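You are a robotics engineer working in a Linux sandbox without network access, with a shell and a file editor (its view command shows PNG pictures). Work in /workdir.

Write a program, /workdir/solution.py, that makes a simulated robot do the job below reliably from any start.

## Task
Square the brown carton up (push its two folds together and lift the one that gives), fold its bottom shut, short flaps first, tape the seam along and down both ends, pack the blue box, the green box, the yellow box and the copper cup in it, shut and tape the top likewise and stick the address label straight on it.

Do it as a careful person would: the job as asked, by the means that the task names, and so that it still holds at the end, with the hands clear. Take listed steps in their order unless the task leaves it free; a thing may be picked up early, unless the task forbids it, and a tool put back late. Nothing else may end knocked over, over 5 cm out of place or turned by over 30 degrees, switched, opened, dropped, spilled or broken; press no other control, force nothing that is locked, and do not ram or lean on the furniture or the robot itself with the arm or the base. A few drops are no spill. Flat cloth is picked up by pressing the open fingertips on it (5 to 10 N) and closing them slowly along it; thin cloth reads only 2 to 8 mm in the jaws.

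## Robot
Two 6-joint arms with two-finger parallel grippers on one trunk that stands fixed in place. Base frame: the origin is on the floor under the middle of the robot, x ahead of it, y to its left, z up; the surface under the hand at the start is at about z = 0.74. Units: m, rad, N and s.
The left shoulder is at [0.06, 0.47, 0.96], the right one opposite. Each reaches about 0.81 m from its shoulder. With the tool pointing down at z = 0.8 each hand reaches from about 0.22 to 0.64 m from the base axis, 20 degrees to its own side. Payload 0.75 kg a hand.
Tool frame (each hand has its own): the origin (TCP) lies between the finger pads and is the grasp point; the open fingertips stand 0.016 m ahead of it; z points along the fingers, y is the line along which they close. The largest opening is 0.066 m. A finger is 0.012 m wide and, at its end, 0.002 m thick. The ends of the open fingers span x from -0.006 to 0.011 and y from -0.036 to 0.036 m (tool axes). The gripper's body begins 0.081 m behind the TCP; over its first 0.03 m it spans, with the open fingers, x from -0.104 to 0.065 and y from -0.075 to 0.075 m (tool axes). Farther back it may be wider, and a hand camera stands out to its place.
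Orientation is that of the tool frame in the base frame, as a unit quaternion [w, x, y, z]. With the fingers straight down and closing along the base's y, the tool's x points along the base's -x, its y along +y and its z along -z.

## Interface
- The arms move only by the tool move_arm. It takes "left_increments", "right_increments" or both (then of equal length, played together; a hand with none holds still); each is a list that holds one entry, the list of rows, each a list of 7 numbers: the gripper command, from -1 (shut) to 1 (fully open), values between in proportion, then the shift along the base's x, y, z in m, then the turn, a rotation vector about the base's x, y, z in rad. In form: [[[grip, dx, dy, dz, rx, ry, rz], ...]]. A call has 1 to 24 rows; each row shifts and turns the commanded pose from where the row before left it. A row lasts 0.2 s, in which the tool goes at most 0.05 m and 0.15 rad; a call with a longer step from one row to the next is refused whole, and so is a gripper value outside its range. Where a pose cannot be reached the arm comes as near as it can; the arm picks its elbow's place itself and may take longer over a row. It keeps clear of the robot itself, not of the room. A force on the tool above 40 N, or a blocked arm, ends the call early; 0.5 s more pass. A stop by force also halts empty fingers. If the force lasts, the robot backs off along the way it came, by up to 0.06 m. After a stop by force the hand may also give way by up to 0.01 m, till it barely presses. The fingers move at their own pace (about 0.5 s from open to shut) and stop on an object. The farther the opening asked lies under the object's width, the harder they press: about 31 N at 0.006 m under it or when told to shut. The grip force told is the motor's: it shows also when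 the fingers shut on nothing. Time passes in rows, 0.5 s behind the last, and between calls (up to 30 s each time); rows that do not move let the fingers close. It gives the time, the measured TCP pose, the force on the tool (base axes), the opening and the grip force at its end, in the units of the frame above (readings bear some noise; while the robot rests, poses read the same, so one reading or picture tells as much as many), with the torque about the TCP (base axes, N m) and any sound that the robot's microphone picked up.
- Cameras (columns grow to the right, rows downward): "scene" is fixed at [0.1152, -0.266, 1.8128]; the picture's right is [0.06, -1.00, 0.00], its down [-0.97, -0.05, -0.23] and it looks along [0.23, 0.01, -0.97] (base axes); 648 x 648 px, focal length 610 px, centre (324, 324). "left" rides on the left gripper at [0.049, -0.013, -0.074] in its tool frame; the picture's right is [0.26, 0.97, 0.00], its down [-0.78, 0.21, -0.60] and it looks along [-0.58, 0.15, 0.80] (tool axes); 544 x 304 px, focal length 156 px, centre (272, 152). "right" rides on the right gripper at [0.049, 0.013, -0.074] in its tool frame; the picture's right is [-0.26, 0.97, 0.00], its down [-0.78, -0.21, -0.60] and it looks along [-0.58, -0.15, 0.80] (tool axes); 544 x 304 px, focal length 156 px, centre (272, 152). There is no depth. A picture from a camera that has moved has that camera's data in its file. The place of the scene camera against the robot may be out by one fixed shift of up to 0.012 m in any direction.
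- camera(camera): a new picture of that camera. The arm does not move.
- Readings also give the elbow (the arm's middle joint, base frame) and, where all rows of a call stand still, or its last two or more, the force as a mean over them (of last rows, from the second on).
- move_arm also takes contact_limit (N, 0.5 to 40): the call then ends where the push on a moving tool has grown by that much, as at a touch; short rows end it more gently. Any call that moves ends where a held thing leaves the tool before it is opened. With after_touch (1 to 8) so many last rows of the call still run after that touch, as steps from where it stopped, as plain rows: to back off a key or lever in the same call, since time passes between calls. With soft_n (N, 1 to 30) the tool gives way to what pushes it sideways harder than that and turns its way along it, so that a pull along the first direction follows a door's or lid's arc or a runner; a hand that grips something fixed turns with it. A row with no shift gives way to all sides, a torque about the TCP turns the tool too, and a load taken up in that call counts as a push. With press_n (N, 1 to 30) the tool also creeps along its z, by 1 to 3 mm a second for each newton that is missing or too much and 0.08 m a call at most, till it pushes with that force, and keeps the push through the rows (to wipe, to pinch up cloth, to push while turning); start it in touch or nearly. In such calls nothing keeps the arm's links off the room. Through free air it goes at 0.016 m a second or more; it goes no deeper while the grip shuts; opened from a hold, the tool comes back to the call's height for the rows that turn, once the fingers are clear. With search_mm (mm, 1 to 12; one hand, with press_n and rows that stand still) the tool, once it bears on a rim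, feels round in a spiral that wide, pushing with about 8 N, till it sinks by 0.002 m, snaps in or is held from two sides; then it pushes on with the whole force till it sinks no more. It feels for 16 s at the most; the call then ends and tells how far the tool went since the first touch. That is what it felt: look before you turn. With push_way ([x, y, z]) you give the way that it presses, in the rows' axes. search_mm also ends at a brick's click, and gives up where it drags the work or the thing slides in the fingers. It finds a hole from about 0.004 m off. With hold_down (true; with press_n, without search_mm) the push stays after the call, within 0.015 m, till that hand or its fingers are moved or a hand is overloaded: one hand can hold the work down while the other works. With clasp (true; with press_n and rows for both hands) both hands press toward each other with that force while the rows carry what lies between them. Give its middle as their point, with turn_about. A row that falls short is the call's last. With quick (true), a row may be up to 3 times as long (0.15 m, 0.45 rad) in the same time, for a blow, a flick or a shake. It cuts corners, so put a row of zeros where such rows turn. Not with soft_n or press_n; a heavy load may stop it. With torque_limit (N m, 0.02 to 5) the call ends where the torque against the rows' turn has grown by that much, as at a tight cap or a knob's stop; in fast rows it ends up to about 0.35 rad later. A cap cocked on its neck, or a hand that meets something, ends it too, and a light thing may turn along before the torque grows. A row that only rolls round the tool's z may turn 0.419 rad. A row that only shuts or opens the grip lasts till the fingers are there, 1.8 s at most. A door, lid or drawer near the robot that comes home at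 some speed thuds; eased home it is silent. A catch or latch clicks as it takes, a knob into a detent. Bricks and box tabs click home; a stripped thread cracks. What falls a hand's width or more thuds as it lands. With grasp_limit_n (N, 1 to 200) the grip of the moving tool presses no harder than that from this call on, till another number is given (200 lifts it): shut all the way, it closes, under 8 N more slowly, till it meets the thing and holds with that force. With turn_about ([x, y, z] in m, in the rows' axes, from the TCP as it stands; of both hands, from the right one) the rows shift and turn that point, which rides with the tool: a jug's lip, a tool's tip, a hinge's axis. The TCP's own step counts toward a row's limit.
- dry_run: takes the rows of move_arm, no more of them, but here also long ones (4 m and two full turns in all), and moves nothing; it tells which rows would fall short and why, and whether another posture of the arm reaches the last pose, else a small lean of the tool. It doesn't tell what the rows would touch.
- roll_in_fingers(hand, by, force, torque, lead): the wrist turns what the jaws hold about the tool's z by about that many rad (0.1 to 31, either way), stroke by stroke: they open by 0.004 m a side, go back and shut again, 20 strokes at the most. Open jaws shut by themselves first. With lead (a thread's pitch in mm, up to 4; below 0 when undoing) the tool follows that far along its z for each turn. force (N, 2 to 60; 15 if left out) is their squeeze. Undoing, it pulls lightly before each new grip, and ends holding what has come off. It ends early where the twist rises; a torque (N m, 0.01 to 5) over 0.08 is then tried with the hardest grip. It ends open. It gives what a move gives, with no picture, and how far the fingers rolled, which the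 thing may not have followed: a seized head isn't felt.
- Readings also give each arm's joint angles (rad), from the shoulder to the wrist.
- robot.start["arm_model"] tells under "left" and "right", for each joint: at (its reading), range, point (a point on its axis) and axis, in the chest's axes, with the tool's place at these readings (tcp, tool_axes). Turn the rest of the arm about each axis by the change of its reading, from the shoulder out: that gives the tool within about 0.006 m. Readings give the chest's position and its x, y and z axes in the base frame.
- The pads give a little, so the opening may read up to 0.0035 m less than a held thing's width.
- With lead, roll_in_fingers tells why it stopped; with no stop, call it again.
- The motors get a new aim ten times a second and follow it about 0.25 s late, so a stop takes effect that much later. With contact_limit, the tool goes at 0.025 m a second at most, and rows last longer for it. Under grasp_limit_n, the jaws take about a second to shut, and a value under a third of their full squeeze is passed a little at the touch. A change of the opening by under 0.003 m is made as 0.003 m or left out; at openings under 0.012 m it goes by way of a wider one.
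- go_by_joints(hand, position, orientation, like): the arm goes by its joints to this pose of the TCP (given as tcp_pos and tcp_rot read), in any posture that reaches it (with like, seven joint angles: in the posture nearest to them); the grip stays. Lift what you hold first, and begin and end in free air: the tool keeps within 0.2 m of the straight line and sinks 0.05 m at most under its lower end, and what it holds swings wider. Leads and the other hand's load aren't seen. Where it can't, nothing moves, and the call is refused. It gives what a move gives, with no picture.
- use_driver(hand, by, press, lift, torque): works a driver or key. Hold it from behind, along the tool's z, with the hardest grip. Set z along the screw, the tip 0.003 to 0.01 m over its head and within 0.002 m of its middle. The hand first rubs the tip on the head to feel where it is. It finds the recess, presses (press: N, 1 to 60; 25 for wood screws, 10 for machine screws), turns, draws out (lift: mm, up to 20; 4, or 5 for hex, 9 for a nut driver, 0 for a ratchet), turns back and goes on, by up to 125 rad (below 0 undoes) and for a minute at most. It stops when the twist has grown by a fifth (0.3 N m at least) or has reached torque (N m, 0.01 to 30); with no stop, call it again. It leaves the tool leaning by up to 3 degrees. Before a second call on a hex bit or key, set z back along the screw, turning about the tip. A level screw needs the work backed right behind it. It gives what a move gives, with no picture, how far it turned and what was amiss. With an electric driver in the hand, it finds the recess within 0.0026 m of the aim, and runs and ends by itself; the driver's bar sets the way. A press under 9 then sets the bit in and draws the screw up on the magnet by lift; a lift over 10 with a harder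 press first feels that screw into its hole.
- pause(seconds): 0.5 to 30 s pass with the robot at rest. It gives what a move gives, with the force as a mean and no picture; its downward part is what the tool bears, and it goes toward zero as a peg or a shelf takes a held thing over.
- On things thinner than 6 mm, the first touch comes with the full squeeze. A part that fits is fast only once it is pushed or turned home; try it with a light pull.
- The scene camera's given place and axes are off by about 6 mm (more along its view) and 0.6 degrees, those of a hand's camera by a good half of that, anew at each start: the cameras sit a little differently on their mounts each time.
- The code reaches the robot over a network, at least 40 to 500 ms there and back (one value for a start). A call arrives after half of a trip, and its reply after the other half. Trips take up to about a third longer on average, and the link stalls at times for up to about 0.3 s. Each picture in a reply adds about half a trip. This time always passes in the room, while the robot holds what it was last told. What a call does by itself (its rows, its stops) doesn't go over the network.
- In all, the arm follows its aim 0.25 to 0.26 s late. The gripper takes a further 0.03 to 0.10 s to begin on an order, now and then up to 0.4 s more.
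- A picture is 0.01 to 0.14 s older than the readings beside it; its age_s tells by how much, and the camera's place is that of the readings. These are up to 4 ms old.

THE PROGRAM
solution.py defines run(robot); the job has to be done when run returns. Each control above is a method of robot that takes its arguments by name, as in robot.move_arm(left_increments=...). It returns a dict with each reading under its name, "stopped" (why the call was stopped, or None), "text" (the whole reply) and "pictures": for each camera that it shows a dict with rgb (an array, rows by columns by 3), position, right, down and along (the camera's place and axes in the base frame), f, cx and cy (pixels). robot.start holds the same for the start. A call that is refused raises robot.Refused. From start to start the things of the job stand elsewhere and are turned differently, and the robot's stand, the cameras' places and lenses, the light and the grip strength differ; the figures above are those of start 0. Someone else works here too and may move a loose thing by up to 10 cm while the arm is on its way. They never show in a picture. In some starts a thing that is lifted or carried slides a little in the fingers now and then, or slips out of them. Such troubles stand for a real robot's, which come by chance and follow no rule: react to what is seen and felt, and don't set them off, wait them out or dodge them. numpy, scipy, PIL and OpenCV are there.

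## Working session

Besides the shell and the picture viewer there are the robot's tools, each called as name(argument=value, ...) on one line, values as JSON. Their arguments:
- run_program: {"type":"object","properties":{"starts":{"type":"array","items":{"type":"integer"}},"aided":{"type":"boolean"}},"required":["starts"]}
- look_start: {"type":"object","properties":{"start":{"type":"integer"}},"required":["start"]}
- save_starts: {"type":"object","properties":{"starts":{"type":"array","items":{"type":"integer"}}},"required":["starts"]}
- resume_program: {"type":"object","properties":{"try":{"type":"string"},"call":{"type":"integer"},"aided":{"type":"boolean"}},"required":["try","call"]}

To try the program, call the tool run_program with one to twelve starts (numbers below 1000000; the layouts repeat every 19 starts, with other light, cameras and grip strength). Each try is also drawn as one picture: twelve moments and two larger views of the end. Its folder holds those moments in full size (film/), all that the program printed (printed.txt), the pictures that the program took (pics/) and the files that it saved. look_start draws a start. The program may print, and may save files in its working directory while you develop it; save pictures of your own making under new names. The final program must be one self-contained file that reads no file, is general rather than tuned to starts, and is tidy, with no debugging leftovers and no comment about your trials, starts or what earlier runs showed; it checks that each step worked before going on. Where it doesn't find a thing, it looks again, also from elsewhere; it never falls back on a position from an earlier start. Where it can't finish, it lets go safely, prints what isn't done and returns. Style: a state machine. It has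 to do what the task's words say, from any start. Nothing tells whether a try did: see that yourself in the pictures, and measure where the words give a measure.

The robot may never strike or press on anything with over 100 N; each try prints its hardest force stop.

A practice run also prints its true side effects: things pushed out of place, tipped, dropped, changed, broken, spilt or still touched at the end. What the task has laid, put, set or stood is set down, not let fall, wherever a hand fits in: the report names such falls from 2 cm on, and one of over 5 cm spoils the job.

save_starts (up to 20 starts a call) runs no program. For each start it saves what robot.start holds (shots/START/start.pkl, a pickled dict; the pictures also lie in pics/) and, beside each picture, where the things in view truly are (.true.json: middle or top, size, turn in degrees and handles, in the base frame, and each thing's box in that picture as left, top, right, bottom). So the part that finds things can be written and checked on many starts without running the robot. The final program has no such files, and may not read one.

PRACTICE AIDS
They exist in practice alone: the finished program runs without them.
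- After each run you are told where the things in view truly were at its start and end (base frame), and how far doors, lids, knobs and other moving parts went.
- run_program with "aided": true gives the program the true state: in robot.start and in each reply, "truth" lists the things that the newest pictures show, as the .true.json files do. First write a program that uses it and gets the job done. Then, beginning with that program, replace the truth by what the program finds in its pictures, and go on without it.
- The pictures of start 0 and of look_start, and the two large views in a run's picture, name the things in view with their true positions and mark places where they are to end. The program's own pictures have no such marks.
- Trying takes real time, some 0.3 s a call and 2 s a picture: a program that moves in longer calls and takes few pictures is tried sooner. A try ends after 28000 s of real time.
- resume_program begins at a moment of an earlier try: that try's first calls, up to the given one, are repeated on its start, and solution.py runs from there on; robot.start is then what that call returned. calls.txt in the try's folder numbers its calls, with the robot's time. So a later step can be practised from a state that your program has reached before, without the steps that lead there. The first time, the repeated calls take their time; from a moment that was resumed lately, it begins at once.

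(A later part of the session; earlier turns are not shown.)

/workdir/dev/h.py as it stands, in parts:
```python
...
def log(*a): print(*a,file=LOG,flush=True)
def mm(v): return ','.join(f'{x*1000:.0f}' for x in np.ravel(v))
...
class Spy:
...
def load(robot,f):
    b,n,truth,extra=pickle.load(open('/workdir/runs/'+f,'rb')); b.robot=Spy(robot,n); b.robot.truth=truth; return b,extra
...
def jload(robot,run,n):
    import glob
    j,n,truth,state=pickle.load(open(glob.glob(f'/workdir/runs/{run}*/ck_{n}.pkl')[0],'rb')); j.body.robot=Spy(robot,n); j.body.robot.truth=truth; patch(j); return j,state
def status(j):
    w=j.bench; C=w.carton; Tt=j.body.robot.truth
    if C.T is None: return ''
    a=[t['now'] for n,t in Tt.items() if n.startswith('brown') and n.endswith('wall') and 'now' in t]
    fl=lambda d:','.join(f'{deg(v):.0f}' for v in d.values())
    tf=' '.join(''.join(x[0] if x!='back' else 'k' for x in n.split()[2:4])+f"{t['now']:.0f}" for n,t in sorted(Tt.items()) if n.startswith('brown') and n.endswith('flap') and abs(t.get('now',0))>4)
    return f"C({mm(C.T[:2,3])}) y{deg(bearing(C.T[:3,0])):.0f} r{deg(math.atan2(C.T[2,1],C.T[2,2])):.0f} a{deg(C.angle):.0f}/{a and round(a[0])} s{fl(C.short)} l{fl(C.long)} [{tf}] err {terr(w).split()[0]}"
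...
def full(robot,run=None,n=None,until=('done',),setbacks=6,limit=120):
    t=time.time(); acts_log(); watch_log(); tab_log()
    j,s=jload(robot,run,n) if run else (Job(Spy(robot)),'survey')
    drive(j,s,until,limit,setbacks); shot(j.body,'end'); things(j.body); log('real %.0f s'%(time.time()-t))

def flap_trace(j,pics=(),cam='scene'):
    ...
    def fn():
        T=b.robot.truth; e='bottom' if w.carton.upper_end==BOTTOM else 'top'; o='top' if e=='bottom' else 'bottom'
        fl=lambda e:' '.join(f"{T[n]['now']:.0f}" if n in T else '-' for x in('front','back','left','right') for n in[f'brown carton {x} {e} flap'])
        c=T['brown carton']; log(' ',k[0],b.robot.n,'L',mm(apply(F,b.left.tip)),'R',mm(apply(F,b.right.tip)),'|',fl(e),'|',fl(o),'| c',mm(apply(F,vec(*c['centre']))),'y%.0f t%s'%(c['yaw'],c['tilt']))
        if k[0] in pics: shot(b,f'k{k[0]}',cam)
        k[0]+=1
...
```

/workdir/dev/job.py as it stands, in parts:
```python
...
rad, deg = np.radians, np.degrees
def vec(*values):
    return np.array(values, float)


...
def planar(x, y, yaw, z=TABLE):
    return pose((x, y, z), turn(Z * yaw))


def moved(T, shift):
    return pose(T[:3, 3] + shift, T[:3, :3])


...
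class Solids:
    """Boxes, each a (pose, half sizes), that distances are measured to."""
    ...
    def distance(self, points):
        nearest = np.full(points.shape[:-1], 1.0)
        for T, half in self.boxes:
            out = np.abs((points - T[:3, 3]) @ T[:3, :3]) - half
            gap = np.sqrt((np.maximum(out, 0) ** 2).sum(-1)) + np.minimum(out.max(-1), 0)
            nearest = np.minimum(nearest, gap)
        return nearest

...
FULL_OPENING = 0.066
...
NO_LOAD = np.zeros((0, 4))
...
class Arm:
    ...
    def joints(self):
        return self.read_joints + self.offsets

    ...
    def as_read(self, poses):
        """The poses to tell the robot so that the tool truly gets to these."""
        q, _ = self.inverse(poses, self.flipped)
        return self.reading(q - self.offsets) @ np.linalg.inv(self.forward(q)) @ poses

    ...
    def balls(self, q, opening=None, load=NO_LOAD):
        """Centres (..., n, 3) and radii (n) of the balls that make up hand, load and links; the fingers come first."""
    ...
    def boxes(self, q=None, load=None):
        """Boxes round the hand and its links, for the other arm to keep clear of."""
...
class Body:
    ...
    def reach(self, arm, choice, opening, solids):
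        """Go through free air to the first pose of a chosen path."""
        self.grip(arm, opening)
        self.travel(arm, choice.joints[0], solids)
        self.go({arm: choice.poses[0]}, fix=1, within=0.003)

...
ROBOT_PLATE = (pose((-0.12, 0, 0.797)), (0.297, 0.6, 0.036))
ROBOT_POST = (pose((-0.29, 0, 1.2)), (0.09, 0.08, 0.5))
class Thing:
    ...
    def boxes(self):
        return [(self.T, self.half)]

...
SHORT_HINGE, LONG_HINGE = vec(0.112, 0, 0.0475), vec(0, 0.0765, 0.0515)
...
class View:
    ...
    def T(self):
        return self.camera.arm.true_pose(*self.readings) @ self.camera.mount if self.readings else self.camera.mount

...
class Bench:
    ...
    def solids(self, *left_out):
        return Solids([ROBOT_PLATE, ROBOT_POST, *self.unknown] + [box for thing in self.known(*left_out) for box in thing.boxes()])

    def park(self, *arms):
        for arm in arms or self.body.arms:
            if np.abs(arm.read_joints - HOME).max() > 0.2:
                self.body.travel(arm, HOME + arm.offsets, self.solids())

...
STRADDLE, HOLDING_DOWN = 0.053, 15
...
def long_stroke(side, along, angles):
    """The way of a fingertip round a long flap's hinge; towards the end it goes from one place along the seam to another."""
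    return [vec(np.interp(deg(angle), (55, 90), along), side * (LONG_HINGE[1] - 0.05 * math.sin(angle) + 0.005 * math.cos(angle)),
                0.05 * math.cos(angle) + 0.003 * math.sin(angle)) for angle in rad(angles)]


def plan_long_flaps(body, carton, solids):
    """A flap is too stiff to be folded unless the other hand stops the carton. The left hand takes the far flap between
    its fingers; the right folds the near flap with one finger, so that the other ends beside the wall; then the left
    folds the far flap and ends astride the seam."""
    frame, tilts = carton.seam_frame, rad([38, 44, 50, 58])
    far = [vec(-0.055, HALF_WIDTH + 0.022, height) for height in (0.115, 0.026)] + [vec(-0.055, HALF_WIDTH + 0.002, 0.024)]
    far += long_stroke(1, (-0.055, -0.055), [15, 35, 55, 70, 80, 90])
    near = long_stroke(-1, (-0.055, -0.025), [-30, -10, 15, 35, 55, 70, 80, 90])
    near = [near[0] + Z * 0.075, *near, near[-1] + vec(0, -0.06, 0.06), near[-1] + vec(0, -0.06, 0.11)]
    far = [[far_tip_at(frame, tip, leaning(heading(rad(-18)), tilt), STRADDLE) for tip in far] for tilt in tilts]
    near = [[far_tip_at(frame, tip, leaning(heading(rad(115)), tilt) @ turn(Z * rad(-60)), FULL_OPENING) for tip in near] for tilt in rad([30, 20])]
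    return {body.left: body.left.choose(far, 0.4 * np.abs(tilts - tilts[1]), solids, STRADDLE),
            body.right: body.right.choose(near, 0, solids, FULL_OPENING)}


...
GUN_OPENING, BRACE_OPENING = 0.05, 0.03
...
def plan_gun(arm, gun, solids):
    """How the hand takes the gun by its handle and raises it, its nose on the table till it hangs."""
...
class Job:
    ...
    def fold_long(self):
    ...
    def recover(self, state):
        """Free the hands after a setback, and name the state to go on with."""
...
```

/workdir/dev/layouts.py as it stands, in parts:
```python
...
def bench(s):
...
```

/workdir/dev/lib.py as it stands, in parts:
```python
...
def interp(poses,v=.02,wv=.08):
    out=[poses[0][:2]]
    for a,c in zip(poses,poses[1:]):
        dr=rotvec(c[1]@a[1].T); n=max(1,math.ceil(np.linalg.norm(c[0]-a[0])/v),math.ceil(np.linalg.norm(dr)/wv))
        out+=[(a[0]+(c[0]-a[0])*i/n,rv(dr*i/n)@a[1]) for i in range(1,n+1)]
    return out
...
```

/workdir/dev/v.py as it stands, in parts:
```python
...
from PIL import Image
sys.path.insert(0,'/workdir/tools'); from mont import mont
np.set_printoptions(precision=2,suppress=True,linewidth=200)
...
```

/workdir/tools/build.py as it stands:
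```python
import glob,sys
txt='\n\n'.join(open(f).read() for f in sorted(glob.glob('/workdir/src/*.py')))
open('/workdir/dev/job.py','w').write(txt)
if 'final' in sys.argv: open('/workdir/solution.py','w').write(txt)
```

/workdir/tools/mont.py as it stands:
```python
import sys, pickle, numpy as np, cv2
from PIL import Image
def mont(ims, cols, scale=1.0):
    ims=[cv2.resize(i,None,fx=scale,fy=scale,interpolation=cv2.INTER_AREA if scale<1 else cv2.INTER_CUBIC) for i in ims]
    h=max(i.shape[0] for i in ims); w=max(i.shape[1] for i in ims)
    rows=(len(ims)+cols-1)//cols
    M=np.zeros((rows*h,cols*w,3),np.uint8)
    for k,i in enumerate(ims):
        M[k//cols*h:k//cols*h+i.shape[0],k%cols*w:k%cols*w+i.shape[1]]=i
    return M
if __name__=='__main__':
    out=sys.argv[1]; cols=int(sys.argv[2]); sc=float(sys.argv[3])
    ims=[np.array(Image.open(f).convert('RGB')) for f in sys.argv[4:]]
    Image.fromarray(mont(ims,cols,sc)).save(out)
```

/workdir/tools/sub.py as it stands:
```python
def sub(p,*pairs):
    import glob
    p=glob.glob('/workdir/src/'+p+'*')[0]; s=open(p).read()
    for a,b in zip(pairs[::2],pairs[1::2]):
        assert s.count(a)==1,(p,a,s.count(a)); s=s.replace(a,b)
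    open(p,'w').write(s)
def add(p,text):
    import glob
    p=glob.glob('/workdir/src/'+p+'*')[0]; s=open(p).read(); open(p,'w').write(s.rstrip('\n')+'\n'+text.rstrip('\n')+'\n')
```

```bash
cd /workdir && cat > /tmp/g.py <<'E'
import sys; sys.path.insert(0,'/workdir/dev')
from job import *
import pickle,glob
for run,n in(('107_start19',355),('107_start24',317),('102',1065)):
    j,*_=pickle.load(open(glob.glob(f'/workdir/runs/{run}*/ck_{n}.pkl')[0],'rb'))
    b=j.body; C=j.bench.carton
    if run=='102': C.T=planar(.38,-.22,rad(-45),C.T[2,3])
    for a in b.arms: vars(a).setdefault('held',None)
    import job
    ls=job.long_stroke
    for al in(-.025,-.035,-.045,-.055):
        job.long_stroke=lambda side,along,angles:ls(side,along if side==1 else (al,al),angles)
        p=plan_long_flaps(b,C,j.bench.solids(C,*j.bench.items))
        L,R=p[b.left],p[b.right]
        if not(L and R): print(run,al,None); continue
        b.left.opening=STRADDLE; b.right.opening=FULL_OPENING; g=[]
        for i,k in [(2,k) for k in range(2,9)]+[(i,8) for i in range(3,9)]+[(8,9),(8,10)]:
            c,r=b.right.balls(R.joints[k]); g.append((Solids(b.left.boxes(L.joints[i],NO_LOAD)).distance(c)-r).min())
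        print(run,al,round(L.score,2),round(R.score,2),R.index,np.round(np.array(g)*1000))
    job.long_stroke=ls
E
tools/py /tmp/g.py
```

```text
107_start19 -0.025 0.98 1.0 0 [109.  91.  76.  63.  58.  57.  55.  48.  37.  32.  32.  31.  31.  67.
  72.]
107_start19 -0.035 0.98 1.0 0 [105.  86.  71.  58.  53.  51.  49.  42.  29.  22.  23.  22.  21.  59.
  68.]
107_start19 -0.045 0.98 1.0 0 [101.  81.  66.  54.  48.  46.  45.  37.  22.  13.  14.  12.  12.  52.
  66.]
107_start19 -0.055 0.98 1.0 0 [97. 77. 62. 49. 44. 43. 41. 33. 16.  4.  7.  3.  4. 46. 64.]
107_start24 -0.025 0.88 1.0 0 [109.  91.  76.  63.  58.  57.  55.  48.  37.  32.  32.  31.  31.  67.
  72.]
107_start24 -0.035 0.88 1.0 0 [105.  86.  71.  58.  53.  51.  49.  42.  29.  22.  23.  22.  21.  59.
  68.]
107_start24 -0.045 0.88 1.0 0 [101.  81.  66.  54.  48.  46.  45.  37.  22.  13.  14.  12.  12.  52.
  66.]
107_start24 -0.055 0.88 1.0 0 [97. 77. 62. 49. 44. 43. 41. 33. 16.  4.  7.  3.  4. 46. 64.]
102 -0.025 0.89 1.0 1 [103.  85.  72.  62.  56.  52.  49.  38.  31.  27.  27.  29.  30.  66.
  64.]
102 -0.035 0.89 1.0 1 [99. 80. 65. 54. 48. 45. 43. 31. 23. 18. 19. 20. 20. 59. 60.]
102 -0.045 0.89 1.0 1 [95. 75. 60. 48. 41. 37. 36. 26. 16.  8. 11. 10. 12. 51. 58.]
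102 -0.055 0.89 1.0 1 [92. 72. 55. 42. 36. 31. 30. 23. 10. -1.  4.  1.  4. 45. 57.]
```

```bash
cd /workdir && python3 - <<'E'
import sys; sys.path.insert(0,'/workdir/tools')
from sub import *
sub('62','''    """The way of a fingertip round a long flap's hinge; towards the end it goes from one place along the seam to another."""
    return [vec(np.interp(deg(angle), (55, 90), along), side * (LONG_HINGE[1] - 0.05 * math.sin(angle) + 0.005 * math.cos(angle)),''',
'''    """The way of a fingertip round a long flap's hinge."""
    return [vec(along, side * (LONG_HINGE[1] - 0.05 * math.sin(angle) + 0.005 * math.cos(angle)),''',
'long_stroke(1, (-0.055, -0.055), ','long_stroke(1, -0.055, ','long_stroke(-1, (-0.055, -0.025), ','long_stroke(-1, -0.033, ')
E
python3 tools/build.py && cat > solution.py <<'E'
import sys; sys.path.insert(0,'/workdir/dev')
from h import *
def run(robot):
    r,n=('107_start19',355) if robot.start['clock']>500 else ('107_start24',317)
    full(robot,r,n)
E
grep -n "^ *317\b\|^ *355\b" runs/107_start24/calls.txt runs/107_start19/calls.txt | cut -c1-120; cat tools/sm
```

```text
runs/107_start24/calls.txt:317:317 419.6 s move_arm
runs/107_start24/calls.txt:355:355 461.2 s move_arm
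runs/107_start19/calls.txt:317:317 461.3 s move_arm
runs/107_start19/calls.txt:355:355 518.2 s move_arm
#!/bin/bash
# summary of the last N runs
for d in $(ls -d /workdir/runs/*|tail -${1:-1}); do echo "== $(basename $d)"; awk '/^[0-9]+ [a-z_]+$/{s=$2; if(s!=p)printf "%s:%s ",s,$1; p=s} /SETBACK|Error|recover failed|END|real |  ! |refused/{print "\n" substr($0,1,170); p=""} /heard.*(thud|crack|tear|clatter)/{print "\n" substr($0,1,90)}' $d/log.txt | grep -v '^$'; done
```

resume_program(try="107_start24", call=317, aided=true)

```text
start 24: the program ran to its end; ended at 642 s after 190 calls; force stops 2, the hardest at 42 N; side effects: none; picture: runs/114_start24/film.png
truly, at the start (base frame, m): brown carton middle [0.388, -0.101, 0.742], turned -83.0 degrees; blue box middle [0.302, 0.337, 0.756], turned -96.0 degrees; brown carton inside top [0.343, -0.107, 0.818], turned -83.0 degrees; green box middle [0.367, 0.07, 0.754], turned 172.0 degrees; yellow box middle [0.415, 0.248, 0.752], turned -93.0 degrees; copper cup middle [0.296, 0.196, 0.761], turned -71.0 degrees; address label middle [0.52, 0.185, 0.815], turned -56.0 degrees; brown carton left wall middle [0.383, -0.067, 0.748], turned to 2.0 degrees (shut 90.0, open 0.0); brown carton back wall middle [0.407, -0.25, 0.751], turned to 178.0 degrees (shut 90.0, open 0.0); brown carton front top flap middle [0.476, -0.09, 0.742], turned to 0.0 degrees (shut 90.0, open 0.0); brown carton left top flap middle [0.467, -0.056, 0.748], turned to 0.0 degrees (shut 90.0, open 0.0); brown carton front bottom flap middle [0.299, -0.113, 0.742], turned to 0.0 degrees (shut 90.0, open 0.0); brown carton left bottom flap middle [0.299, -0.078, 0.748], turned to 0.0 degrees (shut 90.0, open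 0.0); brown carton back top flap middle [0.495, -0.239, 0.751], turned to 0.0 degrees (shut 90.0, open 0.0); brown carton back bottom flap middle [0.319, -0.262, 0.751], turned to 0.0 degrees (shut 90.0, open 0.0); leaflet middle [0.681, -0.146, 0.873], turned -87.0 degrees
truly, at the end (base frame, m): brown carton middle [0.303, -0.268, 0.866], turned -34.0 degrees; blue box middle [0.302, 0.337, 0.756], turned -96.0 degrees; brown carton inside top [0.346, -0.205, 0.911], turned -34.0 degrees; green box middle [0.41, 0.351, 0.754], turned 0.0 degrees; yellow box middle [0.415, 0.248, 0.752], turned -93.0 degrees; copper cup middle [0.296, 0.196, 0.761], turned -71.0 degrees; address label middle [0.52, 0.185, 0.815], turned -56.0 degrees; brown carton front bottom flap middle [0.32, -0.243, 0.94], turned to 53.3 degrees (shut 90.0, open 0.0); red tape gun middle [0.36, -0.464, 0.769], turned 7.0 degrees; brown carton right bottom flap middle [0.411, -0.247, 0.914], turned to 88.8 degrees (shut 90.0, open 0.0)
truly, parts that move: brown carton left wall turns from 90 (shut) to 0 (open) degrees: 2 at the start, 2 to 91.2 on the way, 87.5 at the end; brown carton back wall turns from 90 (shut) to 0 (open) degrees: 178 at the start, 88.8 to 178 on the way, 92.5 at the end; brown carton front top flap turns from 90 (shut) to 0 (open) degrees: 0 at the start, -13.9 to 7.1 on the way, -1.5 at the end; brown carton left top flap turns from 90 (shut) to 0 (open) degrees: 0 at the start, 0 to 0 on the way, -0 at the end; brown carton front bottom flap turns from 90 (shut) to 0 (open) degrees: 0 at the start, -0.1 to 90.3 on the way, 53.3 at the end; brown carton left bottom flap turns from 90 (shut) to 0 (open) degrees: 0 at the start, 0 to 90 on the way, 88.8 at the end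; brown carton back top flap turns from 90 (shut) to 0 (open) degrees: 0 at the start, -0.3 to 6.2 on the way, 1.3 at the end; brown carton back bottom flap turns from 90 (shut) to 0 (open) degrees: 0 at the start, -1.4 to 90.3 on the way, 53.1 at the end
```

```bash
cd /workdir && cat runs/114*/log.txt | cut -c1-200; ls runs/114*/*.png
```

```text
317 fold_long
    320 seen C(359,-222) y-42 r0 a91/91 s90,90,0,0 l-2,0,-0,-0 [lb89 rb88] err cart(2,-3;-0)
378 fetch_gun
  ! 389 move_arm  ["right hand out of reach, approached as far as the arm can: row 2 (row 2: the arm would meet the robot's body; short by 0.006 m and 0.0 rad)"]
  SETBACK 389 a move was stopped ['fetch_gun', 'take_gun', 'go']
398 check_flaps
405 fold_long
    406 seen C(348,-205) y-39 r0 a88/88 s90,90,0,0 l53,54,2,6 [kb53 fb53 lb89 rb89] err cart(2,-3;0)
  ! 439 move_arm stopped in row 1 (right hand): the force on the tool passed its limit at 42 N (the reading []
  SETBACK 439 a move was stopped ['fold_long', 'fold_long_flaps', 'go']
448 check_flaps
455 fold_long
    456 seen C(347,-205) y-37 r0 a87/88 s90,90,0,0 l53,53,-1,5 [kb53 fb53 lb89 rb89] err cart(2,-2;0)
  ! 489 move_arm stopped in row 1 (right hand): the force on the tool passed its limit at 40 N (the reading []
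  SETBACK 489 a move was stopped ['fold_long', 'fold_long_flaps', 'go']
498 check_flaps
505 fold_long
    506 seen C(348,-207) y-34 r0 a87/88 s90,90,0,0 l54,53,-1,4 [kb53 fb53 lb89 rb89] err cart(2,-2;-0)
^^^^^^^^^^^^^^^^^^^^^^^^^^^^^^^^^^^^^^^^^^^^^^^^^^^^^^^^^^^^^^^^^^^^^^^
  File "/workdir/dev/job.py", line 1712, in bring
    plan = plan_pinch(arm, carton, goal, solids)
  File "/workdir/dev/job.py", line 1584, in plan_pinch
    choice = arm.choose(np.concatenate([[path[0] @ away], path, [goal @ away]])[None] @ grips[:, None], costs, solids, PINCH_OPENING)
  File "/workdir/dev/job.py", line 329, in choose
    i = np.argmax(scores - costs)
    return _wrapfunc(a, 'argmax', axis=axis, out=out, **kwds)
    return bound(*args, **kwds)
ValueError: attempt to get argmax of an empty sequence

506 END fold_long cart(2,-2;-0) labe(3,-2;-0) tape(4,-4;0) gree(2,-1;0) yell(3,-0;1) blue(3,-1;0) copp(3,-1;-82) leaf(7,-3;0)
507  address(520,185,815)y-56t0 blue(302,337,756)y-96t0 copper(296,196,761)y-71t0 green(410,351,754)y0t0 yellow(415,248,752)y-93t0
real 118 s
runs/114_start24/film.png
runs/114_start24/p_end.png
runs/114_start24/p_sb389.png
runs/114_start24/p_sb439.png
runs/114_start24/p_sb489.png
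```

```bash
cd /workdir && cat src/65_taping.py
```

```text
# ---------------------------------------------------------------- taping

GUN_GRIP = pose((-0.092, HANDLE[1], 0), axes(-Z, x=X))
GUN_NOSE = vec(0.1535, 0, -0.029)
GUN_OPENING, BRACE_OPENING = 0.05, 0.03
# The gun swings nose down between the fingers, by this much when it is right for taping.
GUN_SWING = rad(46)
GUN_BALLS = np.array([(x, HANDLE[1], 0, 0.016) for x in (-0.14, -0.11, -0.08, -0.05)]
                     + [(*ROLL + heading(angle) * 0.026, 0.034) for angle in rad(range(0, 360, 45))]
                     + [(0.11, -0.03, 0, 0.03)] + [(*ROLLER + Z * z, 0.015) for z in (-0.015, 0.015)])
# Places of the roller: along the seam, over it, and how far the gun leans the way it goes.
WALL_LEAN, END_LEAN, TAB = -25, 72, 0.04
ON_WALL, ON_TOP = HALF_LENGTH + 0.012, CARD / 2 + 0.012
UP_THE_WALL = [(ON_WALL + 0.015, 0.05, -10), (ON_WALL + 0.006, -TAB - 0.008, WALL_LEAN), (ON_WALL, -TAB - 0.008, WALL_LEAN),
               (ON_WALL, -0.008, WALL_LEAN)]
ONTO_THE_TOP = [(ON_WALL + 0.006, 0.035, -22), (0.098, ON_TOP + 0.01, -5)]
ALONG_THE_TOP = [(along, ON_TOP, -5) for along in (0.065, 0.015, -0.025, -0.06, -0.1)]
DOWN_THE_WALL = [(-0.11, 0.035, 20), (-ON_WALL - 0.01, 0.028, END_LEAN), (-ON_WALL - 0.012, 0, END_LEAN),
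                 (-ON_WALL - 0.007, -0.012, END_LEAN), (-ON_WALL, -TAB, END_LEAN)]
CUT_OFF = [(-ON_WALL - 0.025, -0.035, 45), (-ON_WALL - 0.045, 0.055, 20), (-0.1, 0.08, 0)]


def gun_in_hand(swing):
    return pose(X * 0.01, turn(-Y * swing)) @ np.linalg.inv(GUN_GRIP)


ANY_HOLD = [gun_in_hand(swing) for swing in rad(range(30, 111, 10))]


def gun_balls(hold):
    return np.column_stack([apply(hold, GUN_BALLS[:, :3]), GUN_BALLS[:, 3]])


def roller_pose(frame, hold, along, height, lean):
    """The tool pose that has the roller at a place in the seam's frame."""
    R = turn(-Y * rad(lean)) @ axes(-Y, x=-Z)
    return frame @ pose(vec(along, 0, height) - R @ ROLLER, R) @ np.linalg.inv(hold)


def plan_gun(arm, gun, solids):
    """How the hand takes the gun by its handle and raises it, its nose on the table till it hangs."""
    paths, costs = [], []
    for skew, share in itertools.product(rad([0, 5, -5, 10, -10, 15, -15]), (0, 0.2, 0.4, 0.7)):
        T = swung(gun.T, apply(gun.T, GUN_GRIP[:3, 3]), Z * skew)
        path = [moved(T @ GUN_GRIP, Z * 0.07)]
        for rise in rad([0, 5, 15, 30, 44]):
            tool = swung(T @ GUN_GRIP, apply(T, GUN_NOSE), T[:3, 1] * rise)
            path.append(swung(tool, tool[:3, 3], -T[:3, 1] * rise * (1 + share)))
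        paths.append(path + [moved(path[-1], Z * 0.13 - T[:3, 0] * 0.02)])
        costs.append(2 * abs(skew) + 0.3 * share)
    return arm.choose(paths, np.array(costs), solids, GUN_OPENING, ways=(False,))


def plan_taping(body, carton, solids, lenient=False):
    """The way of the gun, and how the left hand braces the carton from the side while the gun passes."""
    frame, hold, paths, costs = carton.seam_frame, gun_in_hand(GUN_SWING), [], []
    path = [roller_pose(frame, hold, *place) for place in UP_THE_WALL + ONTO_THE_TOP + ALONG_THE_TOP + DOWN_THE_WALL + CUT_OFF]
    taping = body.right.choose([path], 0, solids, 2 * HANDLE_HALF[1], ways=(False,), load=gun_balls(hold))
    if taping is None and not lenient:
        return {body.right: None}
    passing = Solids(box for q in body.right.inverse(np.array(path[8:]), False)[0] for box in body.right.boxes(q, gun_balls(hold)))
    for along, skew, tilt in itertools.product((-0.06, -0.035, -0.01), rad([-45, -55, -65]), rad([55, 68])):
        down = frame @ tips_at(vec(along, 0.06, 0.006), leaning(heading(skew), tilt))
        paths.append([moved(down, Z * 0.04), down])
        costs.append(0.2 * (tilt - rad(55)) + 2 * abs(along + 0.035))
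    return {body.right: taping, body.left: body.left.choose(paths, np.array(costs), solids + passing.boxes, BRACE_OPENING)}


def swing_of(hold):
    return math.atan2(hold[2, 0], hold[0, 0])


def holds_gun(arm):
    return abs(arm.width - 2 * HANDLE_HALF[1]) < 0.005


def watch_gun(bench, guesses=()):
    """How the gun sits in the right hand, as its camera shows."""
    arm, gun, fits = bench.body.right, Gun(), []
    if not holds_gun(arm):
        raise Setback("the tape gun is not between the fingers")
    view = bench.look(arm)
    for guess in list(guesses) or [bench.gun.hold]:
        gun.T = arm.pose @ guess
        adjust([view], [gun], [pose_knob(gun, "T", arm.pose, (0.008, 0.002, 0.008, 0.05, 0.15, 0.05))], reaches=(16, 8, 4, 3))
        fits.append((view.agreement(gun, [])[0], np.linalg.inv(arm.pose) @ gun.T))
    share, hold = max(fits, key=lambda fit: fit[0])
    if share < 0.4:
        raise Setback("the tape gun is not seen in the hand")
    bench.gun.hold, arm.load = hold, gun_balls(hold)
    return hold


def take_gun(bench):
    body, arm, gun = bench.body, bench.body.right, bench.gun
    for looked in (False, True):
        choice = plan_gun(arm, gun, bench.solids(gun))
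        if choice is None:
            raise Setback("the tape gun is out of reach")
        body.reach(arm, choice, GUN_OPENING, bench.solids())
        if not looked and not bench.locate(gun, bench.look(arm)):
            raise Setback("the tape gun is not where it was")
    body.go({arm: moved(choice.poses[1], Z * 0.035)}, fix=2, within=0.002)
    body.go({arm: choice.poses[1]}, pace=0.012, fix=2, within=0.002)
    body.grip(arm, 0)
    if not holds_gun(arm):
        raise Setback("the tape gun is not between the fingers")
    gun.home, gun.T, arm.load = gun.T if gun.home is None else gun.home, None, gun_balls(gun_in_hand(rad(75)))
    body.go({arm: list(choice.poses[2:])}, pace=0.015)
    watch_gun(bench, ANY_HOLD)


def set_swing(bench):
    """Tilt the hand till the gun's weight has turned it between the fingers to the angle for taping."""
    body, arm = bench.body, bench.body.right

    def tilted(tilt):
        R = leaning(heading(rad(-22)), tilt)
        return pose(vec(0.29, -0.56, 1.33) + R[:, 2] * HAND_LENGTH, R)

    body.travel(arm, arm.inverse(tilted(rad(20)), False)[0], bench.solids(), gently=True)
    hold, held_by_friction = watch_gun(bench, ANY_HOLD), rad(20)
    for _ in range(6):
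        side = np.sign(swing_of(hold) - GUN_SWING)
        if abs(swing_of(hold) - GUN_SWING) < rad(4):
            break
        body.go({arm: tilted(min(SQUARE - GUN_SWING + side * held_by_friction, rad(86)))}, spin=0.05, fix=1, within=0.01)
        hold = watch_gun(bench, [swung(hold, X * 0.01, Y * side * slip) for slip in rad(range(0, 51, 10))])
        held_by_friction += np.clip(side * (swing_of(hold) - GUN_SWING), 0, rad(10))
    body.go({arm: tilted(SQUARE - swing_of(hold))}, spin=0.05)


def lay_gun(bench):
    """Lay the gun back where it was."""
    body, arm, gun = bench.body, bench.body.right, Gun()
    gun.T = bench.gun.home
    choice = plan_gun(arm, gun, bench.solids())
    if choice is None:
        raise Setback("the tape gun's place is out of reach")
    body.travel(arm, choice.joints[-1], bench.solids(), gently=True)
    for T in choice.poses[:0:-1]:
        body.move({arm: T}, pace=0.012, fix=1, within=0.004)
    bench.gun.T, arm.load = gun.T, NO_LOAD
    body.grip(arm, GUN_OPENING)
    body.go({arm: choice.poses[0]}, fix=1, within=0.005)


def tape_shows(view, carton, line):
    """For the points of a line in the seam's frame, whether the stronger colour of the tape is seen there."""
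    points = line + np.array([-0.055, -0.008, 0.008, 0.055])[:, None, None] * Y
    colour = sample(view.hsv[..., 1], view.project(apply(carton.seam_frame, points)))
    return colour[1:3].mean(0) > np.median(colour[[0, 3]]) + 0.06


def seam_is_taped(view, carton):
    return carton.shut and tape_shows(view, carton, np.linspace((-0.104, 0, 0), (0.104, 0, 0), 27)).mean() > 0.9


def tab_length(bench, arm):
    """How far the tape reaches down the end wall that is on the side of this arm."""
    frame, end = bench.carton.seam_frame, X * arm.sign
    view = bench.peek(arm, apply(frame, end * HALF_LENGTH - Z * 0.03), frame[:3, :3] @ end)
    bench.park(arm)
    depths = np.arange(0.008, 0.06, 0.002)
    return depths[0] + 0.002 * np.count_nonzero(tape_shows(view, bench.carton, end * HALF_LENGTH - depths[:, None] * Z))


class Strip:
    """One strip of tape, up one end wall, along the seam and down the other, laid while the left hand holds the flaps.
    The tape sticks where the roller presses, which is heard as a rip; between two such places it may span 5 cm."""

    def __init__(self, bench):
        self.bench, self.body, self.arm = bench, bench.body, bench.body.right
        self.frame = self.roller = None

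    def look(self):
        """Find the carton, and the gun in the hand, anew: both give way under the roller's push."""
        self.bench.glance()
        self.frame = self.bench.carton.seam_frame
        self.roller = apply(np.linalg.inv(self.frame) @ self.arm.pose @ watch_gun(self.bench), ROLLER)

    def at(self, *places):
        return [roller_pose(self.frame, self.bench.gun.hold, *place) for place in places]

    def rips(self):
        heard, self.body.heard = self.body.heard, []
        if "snap" in heard:
            raise Setback("the tape has parted")
        return heard.count("rip")

    def roll(self, way, force, places, last=False):
        for i, T in enumerate(self.at(*places)):
            if not self.body.press(self.arm, way, force, [T], wait=2 if i else 8, hold_down=True):
                raise Setback("the tape gun met something")
        if not (self.body.heard[:1] == ["rip"] if last else self.rips()):
            raise Setback("the tape does not run")

    def up_the_wall(self):
        """The gun is too springy sideways to be pushed on the wall by a shift; the hand twists it on."""
        body, arm = self.body, self.arm
        body.travel(arm, arm.inverse(self.at(UP_THE_WALL[0])[0], False)[0], self.bench.solids(), gently=True)
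        self.look()
        body.go({arm: self.at(UP_THE_WALL[1])}, pace=0.01, fix=2, within=0.002)
        body.heard, twist = [], rad(9)
        for T in self.at(*UP_THE_WALL[2:]):
            while True:
                body.go({arm: swung(T, T[:3, 3], self.frame[:3, 1] * twist)}, pace=0.004, spin=0.03)
                body.call("pause", seconds=0.5)
                twist += rad(1.5)
                if self.rips():
                    break
                if twist > rad(20):
                    raise Setback("the tape does not take")
        body.go({arm: self.at(ONTO_THE_TOP[0])}, pace=0.004, spin=0.04, fix=1, within=0.004)

    def along_the_top(self):
        body, arm, left = self.body, self.arm, self.body.left
        self.look()
        body.go({arm: self.at(ONTO_THE_TOP[1])}, pace=0.005, spin=0.05, fix=2, within=0.002)
        self.roll(-Z, 10, ALONG_THE_TOP[:1])
        self.look()
        self.roll(-Z, 10, ALONG_THE_TOP[1:2])
        brace = plan_taping(body, self.bench.carton, self.bench.solids(self.bench.carton), lenient=True)[left]
        if brace is None:
            raise Setback("the left hand cannot brace the carton")
        body.go({left: moved(left.aim, Z * 0.05)}, pace=0.01)
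        left.opening = BRACE_OPENING
        body.go({left: brace.poses[0]}, fix=1, within=0.003)
        body.go({left: brace.poses[1]}, pace=0.01, fix=2, within=0.002)
        body.press(left, -Z, HOLDING_DOWN, wait=10, hold_down=True)
        for places in ALONG_THE_TOP[2:4], ALONG_THE_TOP[4:]:
            self.look()
            self.roll(-Z, 10, places)

    def down_the_wall(self):
        body, arm = self.body, self.arm
        body.go({arm: moved(arm.aim, Z * 0.025)}, pace=0.008)
        body.go({arm: self.at(*DOWN_THE_WALL[:2])}, pace=0.006, spin=0.05, fix=1, within=0.003)
        self.look()
        for T in self.at(*DOWN_THE_WALL[2:4]):
            body.go({arm: T}, pace=0.006, fix=2, within=0.002)
        self.rips()
        self.roll(self.frame[:3, 0], 8, DOWN_THE_WALL[4:], last=True)

    def cut(self):
        """Draw the gun away till the tape parts on its blade."""
        body, arm = self.body, self.arm
        body.go({arm: self.at(*CUT_OFF[:2])}, pace=0.006, spin=0.05)
        body.go({body.left: moved(body.left.aim, Z * 0.05)}, pace=0.01)
        body.go({arm: self.at(CUT_OFF[2])}, spin=0.06)
        if "snap" not in body.heard:
            raise Setback("the tape is not cut")
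```

```bash
cd /workdir && sed -n '378,392p;428,441p' runs/114*/calls.txt | cut -c1-100 | tr '\n' ';'; python3 tools/mont.py view/m.png 2 0.8 runs/114*/p_sb389.png runs/114*/p_sb439.png; grep -n "ROBOT_PLATE" src/*.py
```

```text
378 486.5 s camera;379 488.2 s move_arm;380 490.0 s go_by_joints;381 491.9 s go_by_joints;382 492.7 s move_arm;383 492.8 s camera;384 494.2 s move_arm;385 495.1 s go_by_joints;386 495.9 s move_arm;387 496.9 s move_arm;388 497.8 s move_arm;389 498.8 s move_arm;390 498.9 s camera;391 500.6 s move_arm;392 501.9 s move_arm;428 544.5 s move_arm;429 545.7 s move_arm;430 546.6 s move_arm;431 547.4 s move_arm;432 548.6 s move_arm;433 549.5 s move_arm;434 550.4 s move_arm;435 551.6 s move_arm;436 552.5 s move_arm;437 553.4 s move_arm;438 554.5 s move_arm;439 555.5 s move_arm;440 555.6 s camera;441 557.4 s move_arm;src/40_things.py:31:ROBOT_PLATE = (pose((-0.12, 0, 0.797)), (0.297, 0.6, 0.036))
src/50_bench.py:28:        return Solids([ROBOT_PLATE, ROBOT_POST, *self.unknown] + [box for thing in self.known(*left_out) for box in thing.boxes()])
src/50_bench.py:39:        return View(camera, picture, [ROBOT_PLATE] + [box for other in self.body.arms if other is not arm for box in other.boxes()])
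```

View /workdir/view/m.png

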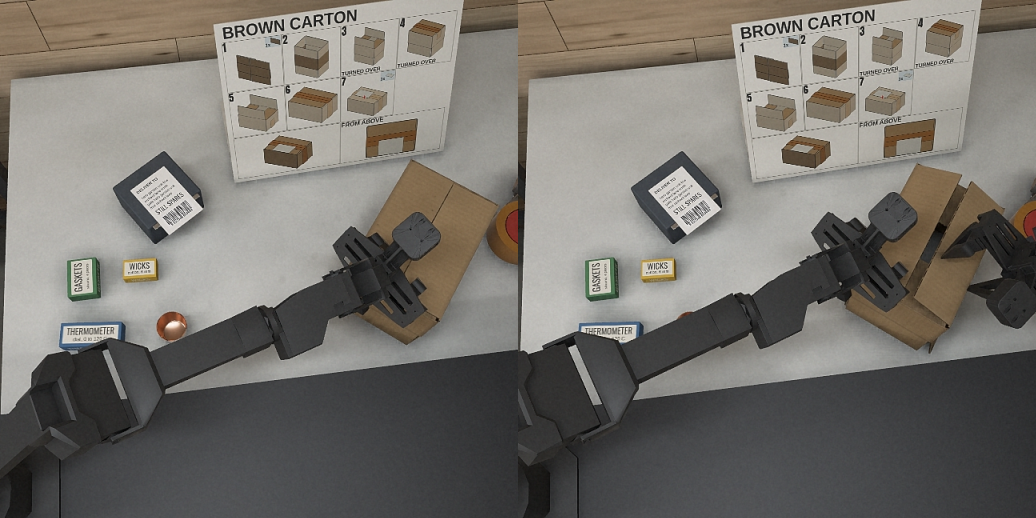

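```bash
cd /workdir && sed -n 25,36p src/40_things.py && cat > /tmp/g.py <<'E'
import sys; sys.path.insert(0,'/workdir/dev')
from job import *
import pickle,glob
np.set_printoptions(precision=3,suppress=True)
j,*_=pickle.load(open(glob.glob(f'/workdir/runs/114*/ck_378.pkl')[0],'rb'))
b=j.body; w=j.bench; a=b.right
c=plan_gun(a,w.gun,w.solids(w.gun)); print(c.score,c.index,w.gun.T[:3,3])
for T,q in zip(c.poses,c.joints):
    cs,r=a.balls(q,GUN_OPENING)
    print(T[:3,3],q,[round(float((Solids([s]).distance(cs)-r).min()),3) for s in(ROBOT_PLATE,ROBOT_POST)], cs[(Solids([ROBOT_PLATE]).distance(cs)-r).argmin()])
E
tools/py /tmp/g.py; cat > solution.py <<'E'
import sys; sys.path.insert(0,'/workdir/dev')
from h import *
def run(robot):
    j,s=jload(robot,'114',405); un,fn=flap_trace(j)
    try: j.fold_long()
    except Setback as e: log(e)
    fn(); log(status(j)); un()
    b=j.body; a=b.right; w=j.bench
    j.recover('fold_long'); w.park()
    c=plan_gun(a,w.gun,w.solids(w.gun)); b.reach(a,c,GUN_OPENING,w.solids())
    for dz in(0.03,0.015,0,-0.01):
      for dx in(0,-.01,-.02,0.01):
        d=moved(c.poses[1],vec(dx,0,dz)); d=a.as_read(d[None])[0]
        r=robot.dry_run(right_increments=[[[0.5,*map(float,d[:3,3]-a.told[:3,3]),0,0,0]]]); log(dz,dx,mm(d[:3,3]),r['text'][:200].replace('\n',' '))
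E
```

```text
def corners(boxes):
    return np.concatenate([apply(T, CUBE.points * half) for T, half in boxes])


ROBOT_PLATE = (pose((-0.12, 0, 0.797)), (0.297, 0.6, 0.036))
ROBOT_POST = (pose((-0.29, 0, 1.2)), (0.09, 0.08, 0.5))


class Thing:
    """Something that stands on the table, as a box with x along its length. T is None till it has been seen."""
0.5786551838325156 5 [ 0.363 -0.467  0.769]
[ 0.274 -0.496  0.839] [-0.109 -0.152  2.556  0.001  0.731  2.803] [0.077, 0.415] [ 0.258 -0.463  0.859]
[ 0.274 -0.496  0.769] [-0.109  0.131  2.608  0.001  0.395  2.803] [0.033, 0.444] [ 0.174 -0.509  0.88 ]
[ 0.277 -0.495  0.79 ] [-0.109  0.038  2.6    0.013  0.481  2.792] [0.053, 0.435] [ 0.176 -0.509  0.9  ]
[ 0.289 -0.492  0.832] [-0.101 -0.109  2.548  0.029  0.647  2.79 ] [0.086, 0.42] [ 0.264 -0.455  0.876]
[ 0.32  -0.485  0.888] [-0.072 -0.209  2.4    0.042  0.844  2.814] [0.137, 0.41] [ 0.302 -0.452  0.907]
[ 0.361 -0.476  0.931] [-0.037 -0.192  2.219  0.049  0.961  2.85 ] [0.191, 0.411] [ 0.246 -0.492  1.026]
[ 0.341 -0.48   1.061] [-0.058 -0.359  1.923  0.044  1.424  2.851] [0.215, 0.389] [ 0.036 -0.471  1.108]
```

resume_program(try="114_start24", call=405, aided=true)

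```text
start 24: the program ran to its end; ended at 594 s after 80 calls; force stops 0; side effects: none; picture: runs/115_start24/film.png
truly, at the start (base frame, m): brown carton middle [0.388, -0.101, 0.742], turned -83.0 degrees; blue box middle [0.302, 0.337, 0.756], turned -96.0 degrees; brown carton inside top [0.343, -0.107, 0.818], turned -83.0 degrees; green box middle [0.367, 0.07, 0.754], turned 172.0 degrees; yellow box middle [0.415, 0.248, 0.752], turned -93.0 degrees; copper cup middle [0.296, 0.196, 0.761], turned -71.0 degrees; address label middle [0.52, 0.185, 0.815], turned -56.0 degrees; brown carton left wall middle [0.383, -0.067, 0.748], turned to 2.0 degrees (shut 90.0, open 0.0); brown carton back wall middle [0.407, -0.25, 0.751], turned to 178.0 degrees (shut 90.0, open 0.0); brown carton front top flap middle [0.476, -0.09, 0.742], turned to 0.0 degrees (shut 90.0, open 0.0); brown carton left top flap middle [0.467, -0.056, 0.748], turned to 0.0 degrees (shut 90.0, open 0.0); brown carton front bottom flap middle [0.299, -0.113, 0.742], turned to 0.0 degrees (shut 90.0, open 0.0); brown carton left bottom flap middle [0.299, -0.078, 0.748], turned to 0.0 degrees (shut 90.0, open 0.0); brown carton back top flap middle [0.495, -0.239, 0.751], turned to 0.0 degrees (shut 90.0, open 0.0); brown carton back bottom flap middle [0.319, -0.262, 0.751], turned to 0.0 degrees (shut 90.0, open 0.0); leaflet middle [0.681, -0.146, 0.873], turned -87.0 degrees
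truly, at the end (base frame, m): brown carton middle [0.289, -0.262, 0.866], turned -38.0 degrees; blue box middle [0.302, 0.337, 0.756], turned -96.0 degrees; brown carton inside top [0.336, -0.201, 0.911], turned -38.0 degrees; green box middle [0.41, 0.351, 0.754], turned 0.0 degrees; yellow box middle [0.415, 0.248, 0.752], turned -93.0 degrees; copper cup middle [0.296, 0.196, 0.761], turned -71.0 degrees; address label middle [0.52, 0.185, 0.815], turned -56.0 degrees; red tape gun middle [0.36, -0.464, 0.769], turned 7.0 degrees; brown carton front top flap middle [0.289, -0.262, 0.778], turned to -0.5 degrees (shut 90.0, open 0.0); brown carton right top flap middle [0.425, -0.27, 0.782], turned to 0.0 degrees (shut 90.0, open 0.0); brown carton front bottom flap middle [0.308, -0.238, 0.94], turned to 53.3 degrees (shut 90.0, open 0.0); brown carton right bottom flap middle [0.395, -0.247, 0.914], turned to 88.3 degrees (shut 90.0, open 0.0); brown carton left bottom flap middle [0.278, -0.157, 0.914], turned to 88.8 degrees (shut 90.0, open 0.0); brown carton back bottom flap middle [0.365, -0.165, 0.94], turned to 53.3 degrees (shut 90.0, open 0.0); brown carton left wall middle [0.248, -0.133, 0.866], turned to 89.5 degrees (shut 90.0, open 0.0); brown carton left top flap middle [0.248, -0.133, 0.782], turned to -0.0 degrees (shut 90.0, open 0.0)
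truly, parts that move: brown carton left wall turns from 90 (shut) to 0 (open) degrees: 2 at the start, 2 to 91.2 on the way, 89.5 at the end; brown carton back wall turns from 90 (shut) to 0 (open) degrees: 178 at the start, 88.8 to 178 on the way, 90.5 at the end; brown carton front top flap turns from 90 (shut) to 0 (open) degrees: 0 at the start, -2.7 to 7.1 on the way, -0.5 at the end; brown carton left top flap turns from 90 (shut) to 0 (open) degrees: 0 at the start, 0 to 0 on the way, -0 at the end; brown carton front bottom flap turns from 90 (shut) to 0 (open) degrees: 0 at the start, -0.1 to 90.3 on the way, 53.3 at the end; brown carton left bottom flap turns from 90 (shut) to 0 (open) degrees: 0 at the start, 0 to 90 on the way, 88.8 at the end; brown carton back top flap turns from 90 (shut) to 0 (open) degrees: 0 at the start, 0 to 4.9 on the way, 1.4 at the end; brown carton back bottom flap turns from 90 (shut) to 0 (open) degrees: 0 at the start, -1.4 to 90.3 on the way, 53.3 at the end
```

```bash
cd /workdir && cut -c1-200 runs/115*/log.txt
```

```text
  0 413 L -62,75,111 R 108,-372,182 | 53 53 89 89 | -1 1 -0 - | c -6,-76,-52 y-39 t90
  1 418 L -62,74,113 R -37,-136,100 | 53 53 89 89 | -1 1 -0 - | c -6,-76,-52 y-39 t90
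  2 422 L -63,74,26 R -37,-135,26 | 53 55 89 89 | -1 1 -0 - | c -6,-76,-52 y-39 t90
  3 425 L -64,55,22 R -37,-118,35 | 53 63 89 89 | 1 0 -0 - | c -3,-90,-52 y-37 t90
  4 427 L -63,55,22 R -38,-99,35 | 53 62 89 89 | 1 0 -0 - | c -2,-90,-52 y-37 t90
  5 429 L -63,55,23 R -38,-82,28 | 53 62 89 89 | 1 0 -0 - | c -2,-90,-52 y-36 t90
  6 430 L -63,55,23 R -38,-69,17 | 60 61 89 89 | 1 0 -0 - | c -2,-90,-52 y-36 t90
  7 433 L -63,56,23 R -38,-58,7 | 70 65 89 89 | -2 0 -0 - | c -1,-84,-52 y-36 t90
  8 436 L -63,54,23 R -36,-57,-6 | 81 66 89 89 | -0 0 -0 - | c -0,-82,-52 y-36 t90
  9 437 L -63,55,23 R -37,-55,-11 | 86 67 90 89 | -2 0 -0 - | c -1,-80,-52 y-36 t90
  10 440 L -62,41,44 R -37,-55,-12 | 88 55 90 89 | -2 0 -0 - | c -1,-80,-52 y-36 t90
  11 442 L -63,27,43 R -37,-55,-12 | 88 53 90 90 | -2 0 -0 - | c -1,-80,-52 y-36 t90
  12 443 L -62,14,31 R -37,-55,-12 | 88 53 90 90 | -1 0 -0 - | c -1,-80,-52 y-36 t90
  13 445 L -62,8,20 R -37,-55,-12 | 88 67 90 90 | -1 0 -0 - | c 0,-81,-52 y-36 t90
  14 448 L -63,2,10 R -37,-56,-13 | 89 83 90 90 | -1 0 -0 - | c 0,-81,-52 y-36 t90
  15 451 L -62,0,6 R -38,-56,-14 | 90 89 90 90 | -1 0 -0 - | c -1,-81,-51 y-36 t90
  16 453 L -62,-9,5 R -37,-117,87 | 90 90 90 90 | 1 0 -0 - | c -0,-83,-52 y-36 t90
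  17 456 L -62,-9,5 R 108,-371,180 | 90 90 90 90 | 1 0 -0 - | c -0,-83,-52 y-36 t90
C(345,-212) y-36 r0 a88/88 s90,90,0,0 l90,90,3,4 [kb90 fb90 lb90 rb90] err cart(2,-2;0)
0.03 0 272,-493,801 every row is in reach
0.03 -0.01 262,-493,801 every row is in reach
0.03 -0.02 252,-493,801 right hand would fall short: row 1 (row 1: the arm would meet the robot's body; short by 0.01 m and 0.0 rad; no clear posture reaches the last pose from here; it does with the 
0.03 0.01 282,-493,801 every row is in reach
0.015 0 272,-493,786 every row is in reach
0.015 -0.01 262,-493,786 right hand would fall short: row 1 (row 1: the arm would meet the robot's body; short by 0.013 m and 0.0 rad; no clear posture reaches the last pose from here; it does with th
0.015 -0.02 252,-493,786 right hand would fall short: row 1 (row 1: the arm would meet the robot's body; short by 0.021 m and 0.0 rad; no clear posture reaches the last pose from here; it does with th
0.015 0.01 282,-493,786 every row is in reach
0 0 272,-492,771 right hand would fall short: row 1 (row 1: the arm would meet the robot's body; short by 0.012 m and 0.0 rad; no clear posture reaches the last pose from here; it does with the tool t
0 -0.01 262,-492,771 right hand would fall short: row 1 (row 1: the arm would meet the robot's body; short by 0.026 m and 0.0 rad; no clear posture reaches the last pose from here; it does with the to
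0 -0.02 252,-492,771 right hand would fall short: row 1 (row 1: the arm would meet the robot's body; short by 0.033 m and 0.0 rad; no clear posture reaches the last pose from here; it does with the to
0 0.01 282,-492,771 every row is in reach
-0.01 0 272,-492,761 right hand would fall short: row 1 (row 1: the arm would meet the robot's body; short by 0.021 m and 0.0 rad; no clear posture reaches the last pose from here; it does with the to
-0.01 -0.01 262,-492,761 right hand would fall short: row 1 (row 1: the arm would meet the robot's body; short by 0.034 m and 0.0 rad; no clear posture reaches the last pose from here; it does with th
-0.01 -0.02 252,-492,761 right hand would fall short: row 1 (row 1: the arm would meet the robot's body; short by 0.041 m and 0.0 rad; no clear posture reaches the last pose from here; it does with th
-0.01 0.01 282,-492,761 every row is in reach
```

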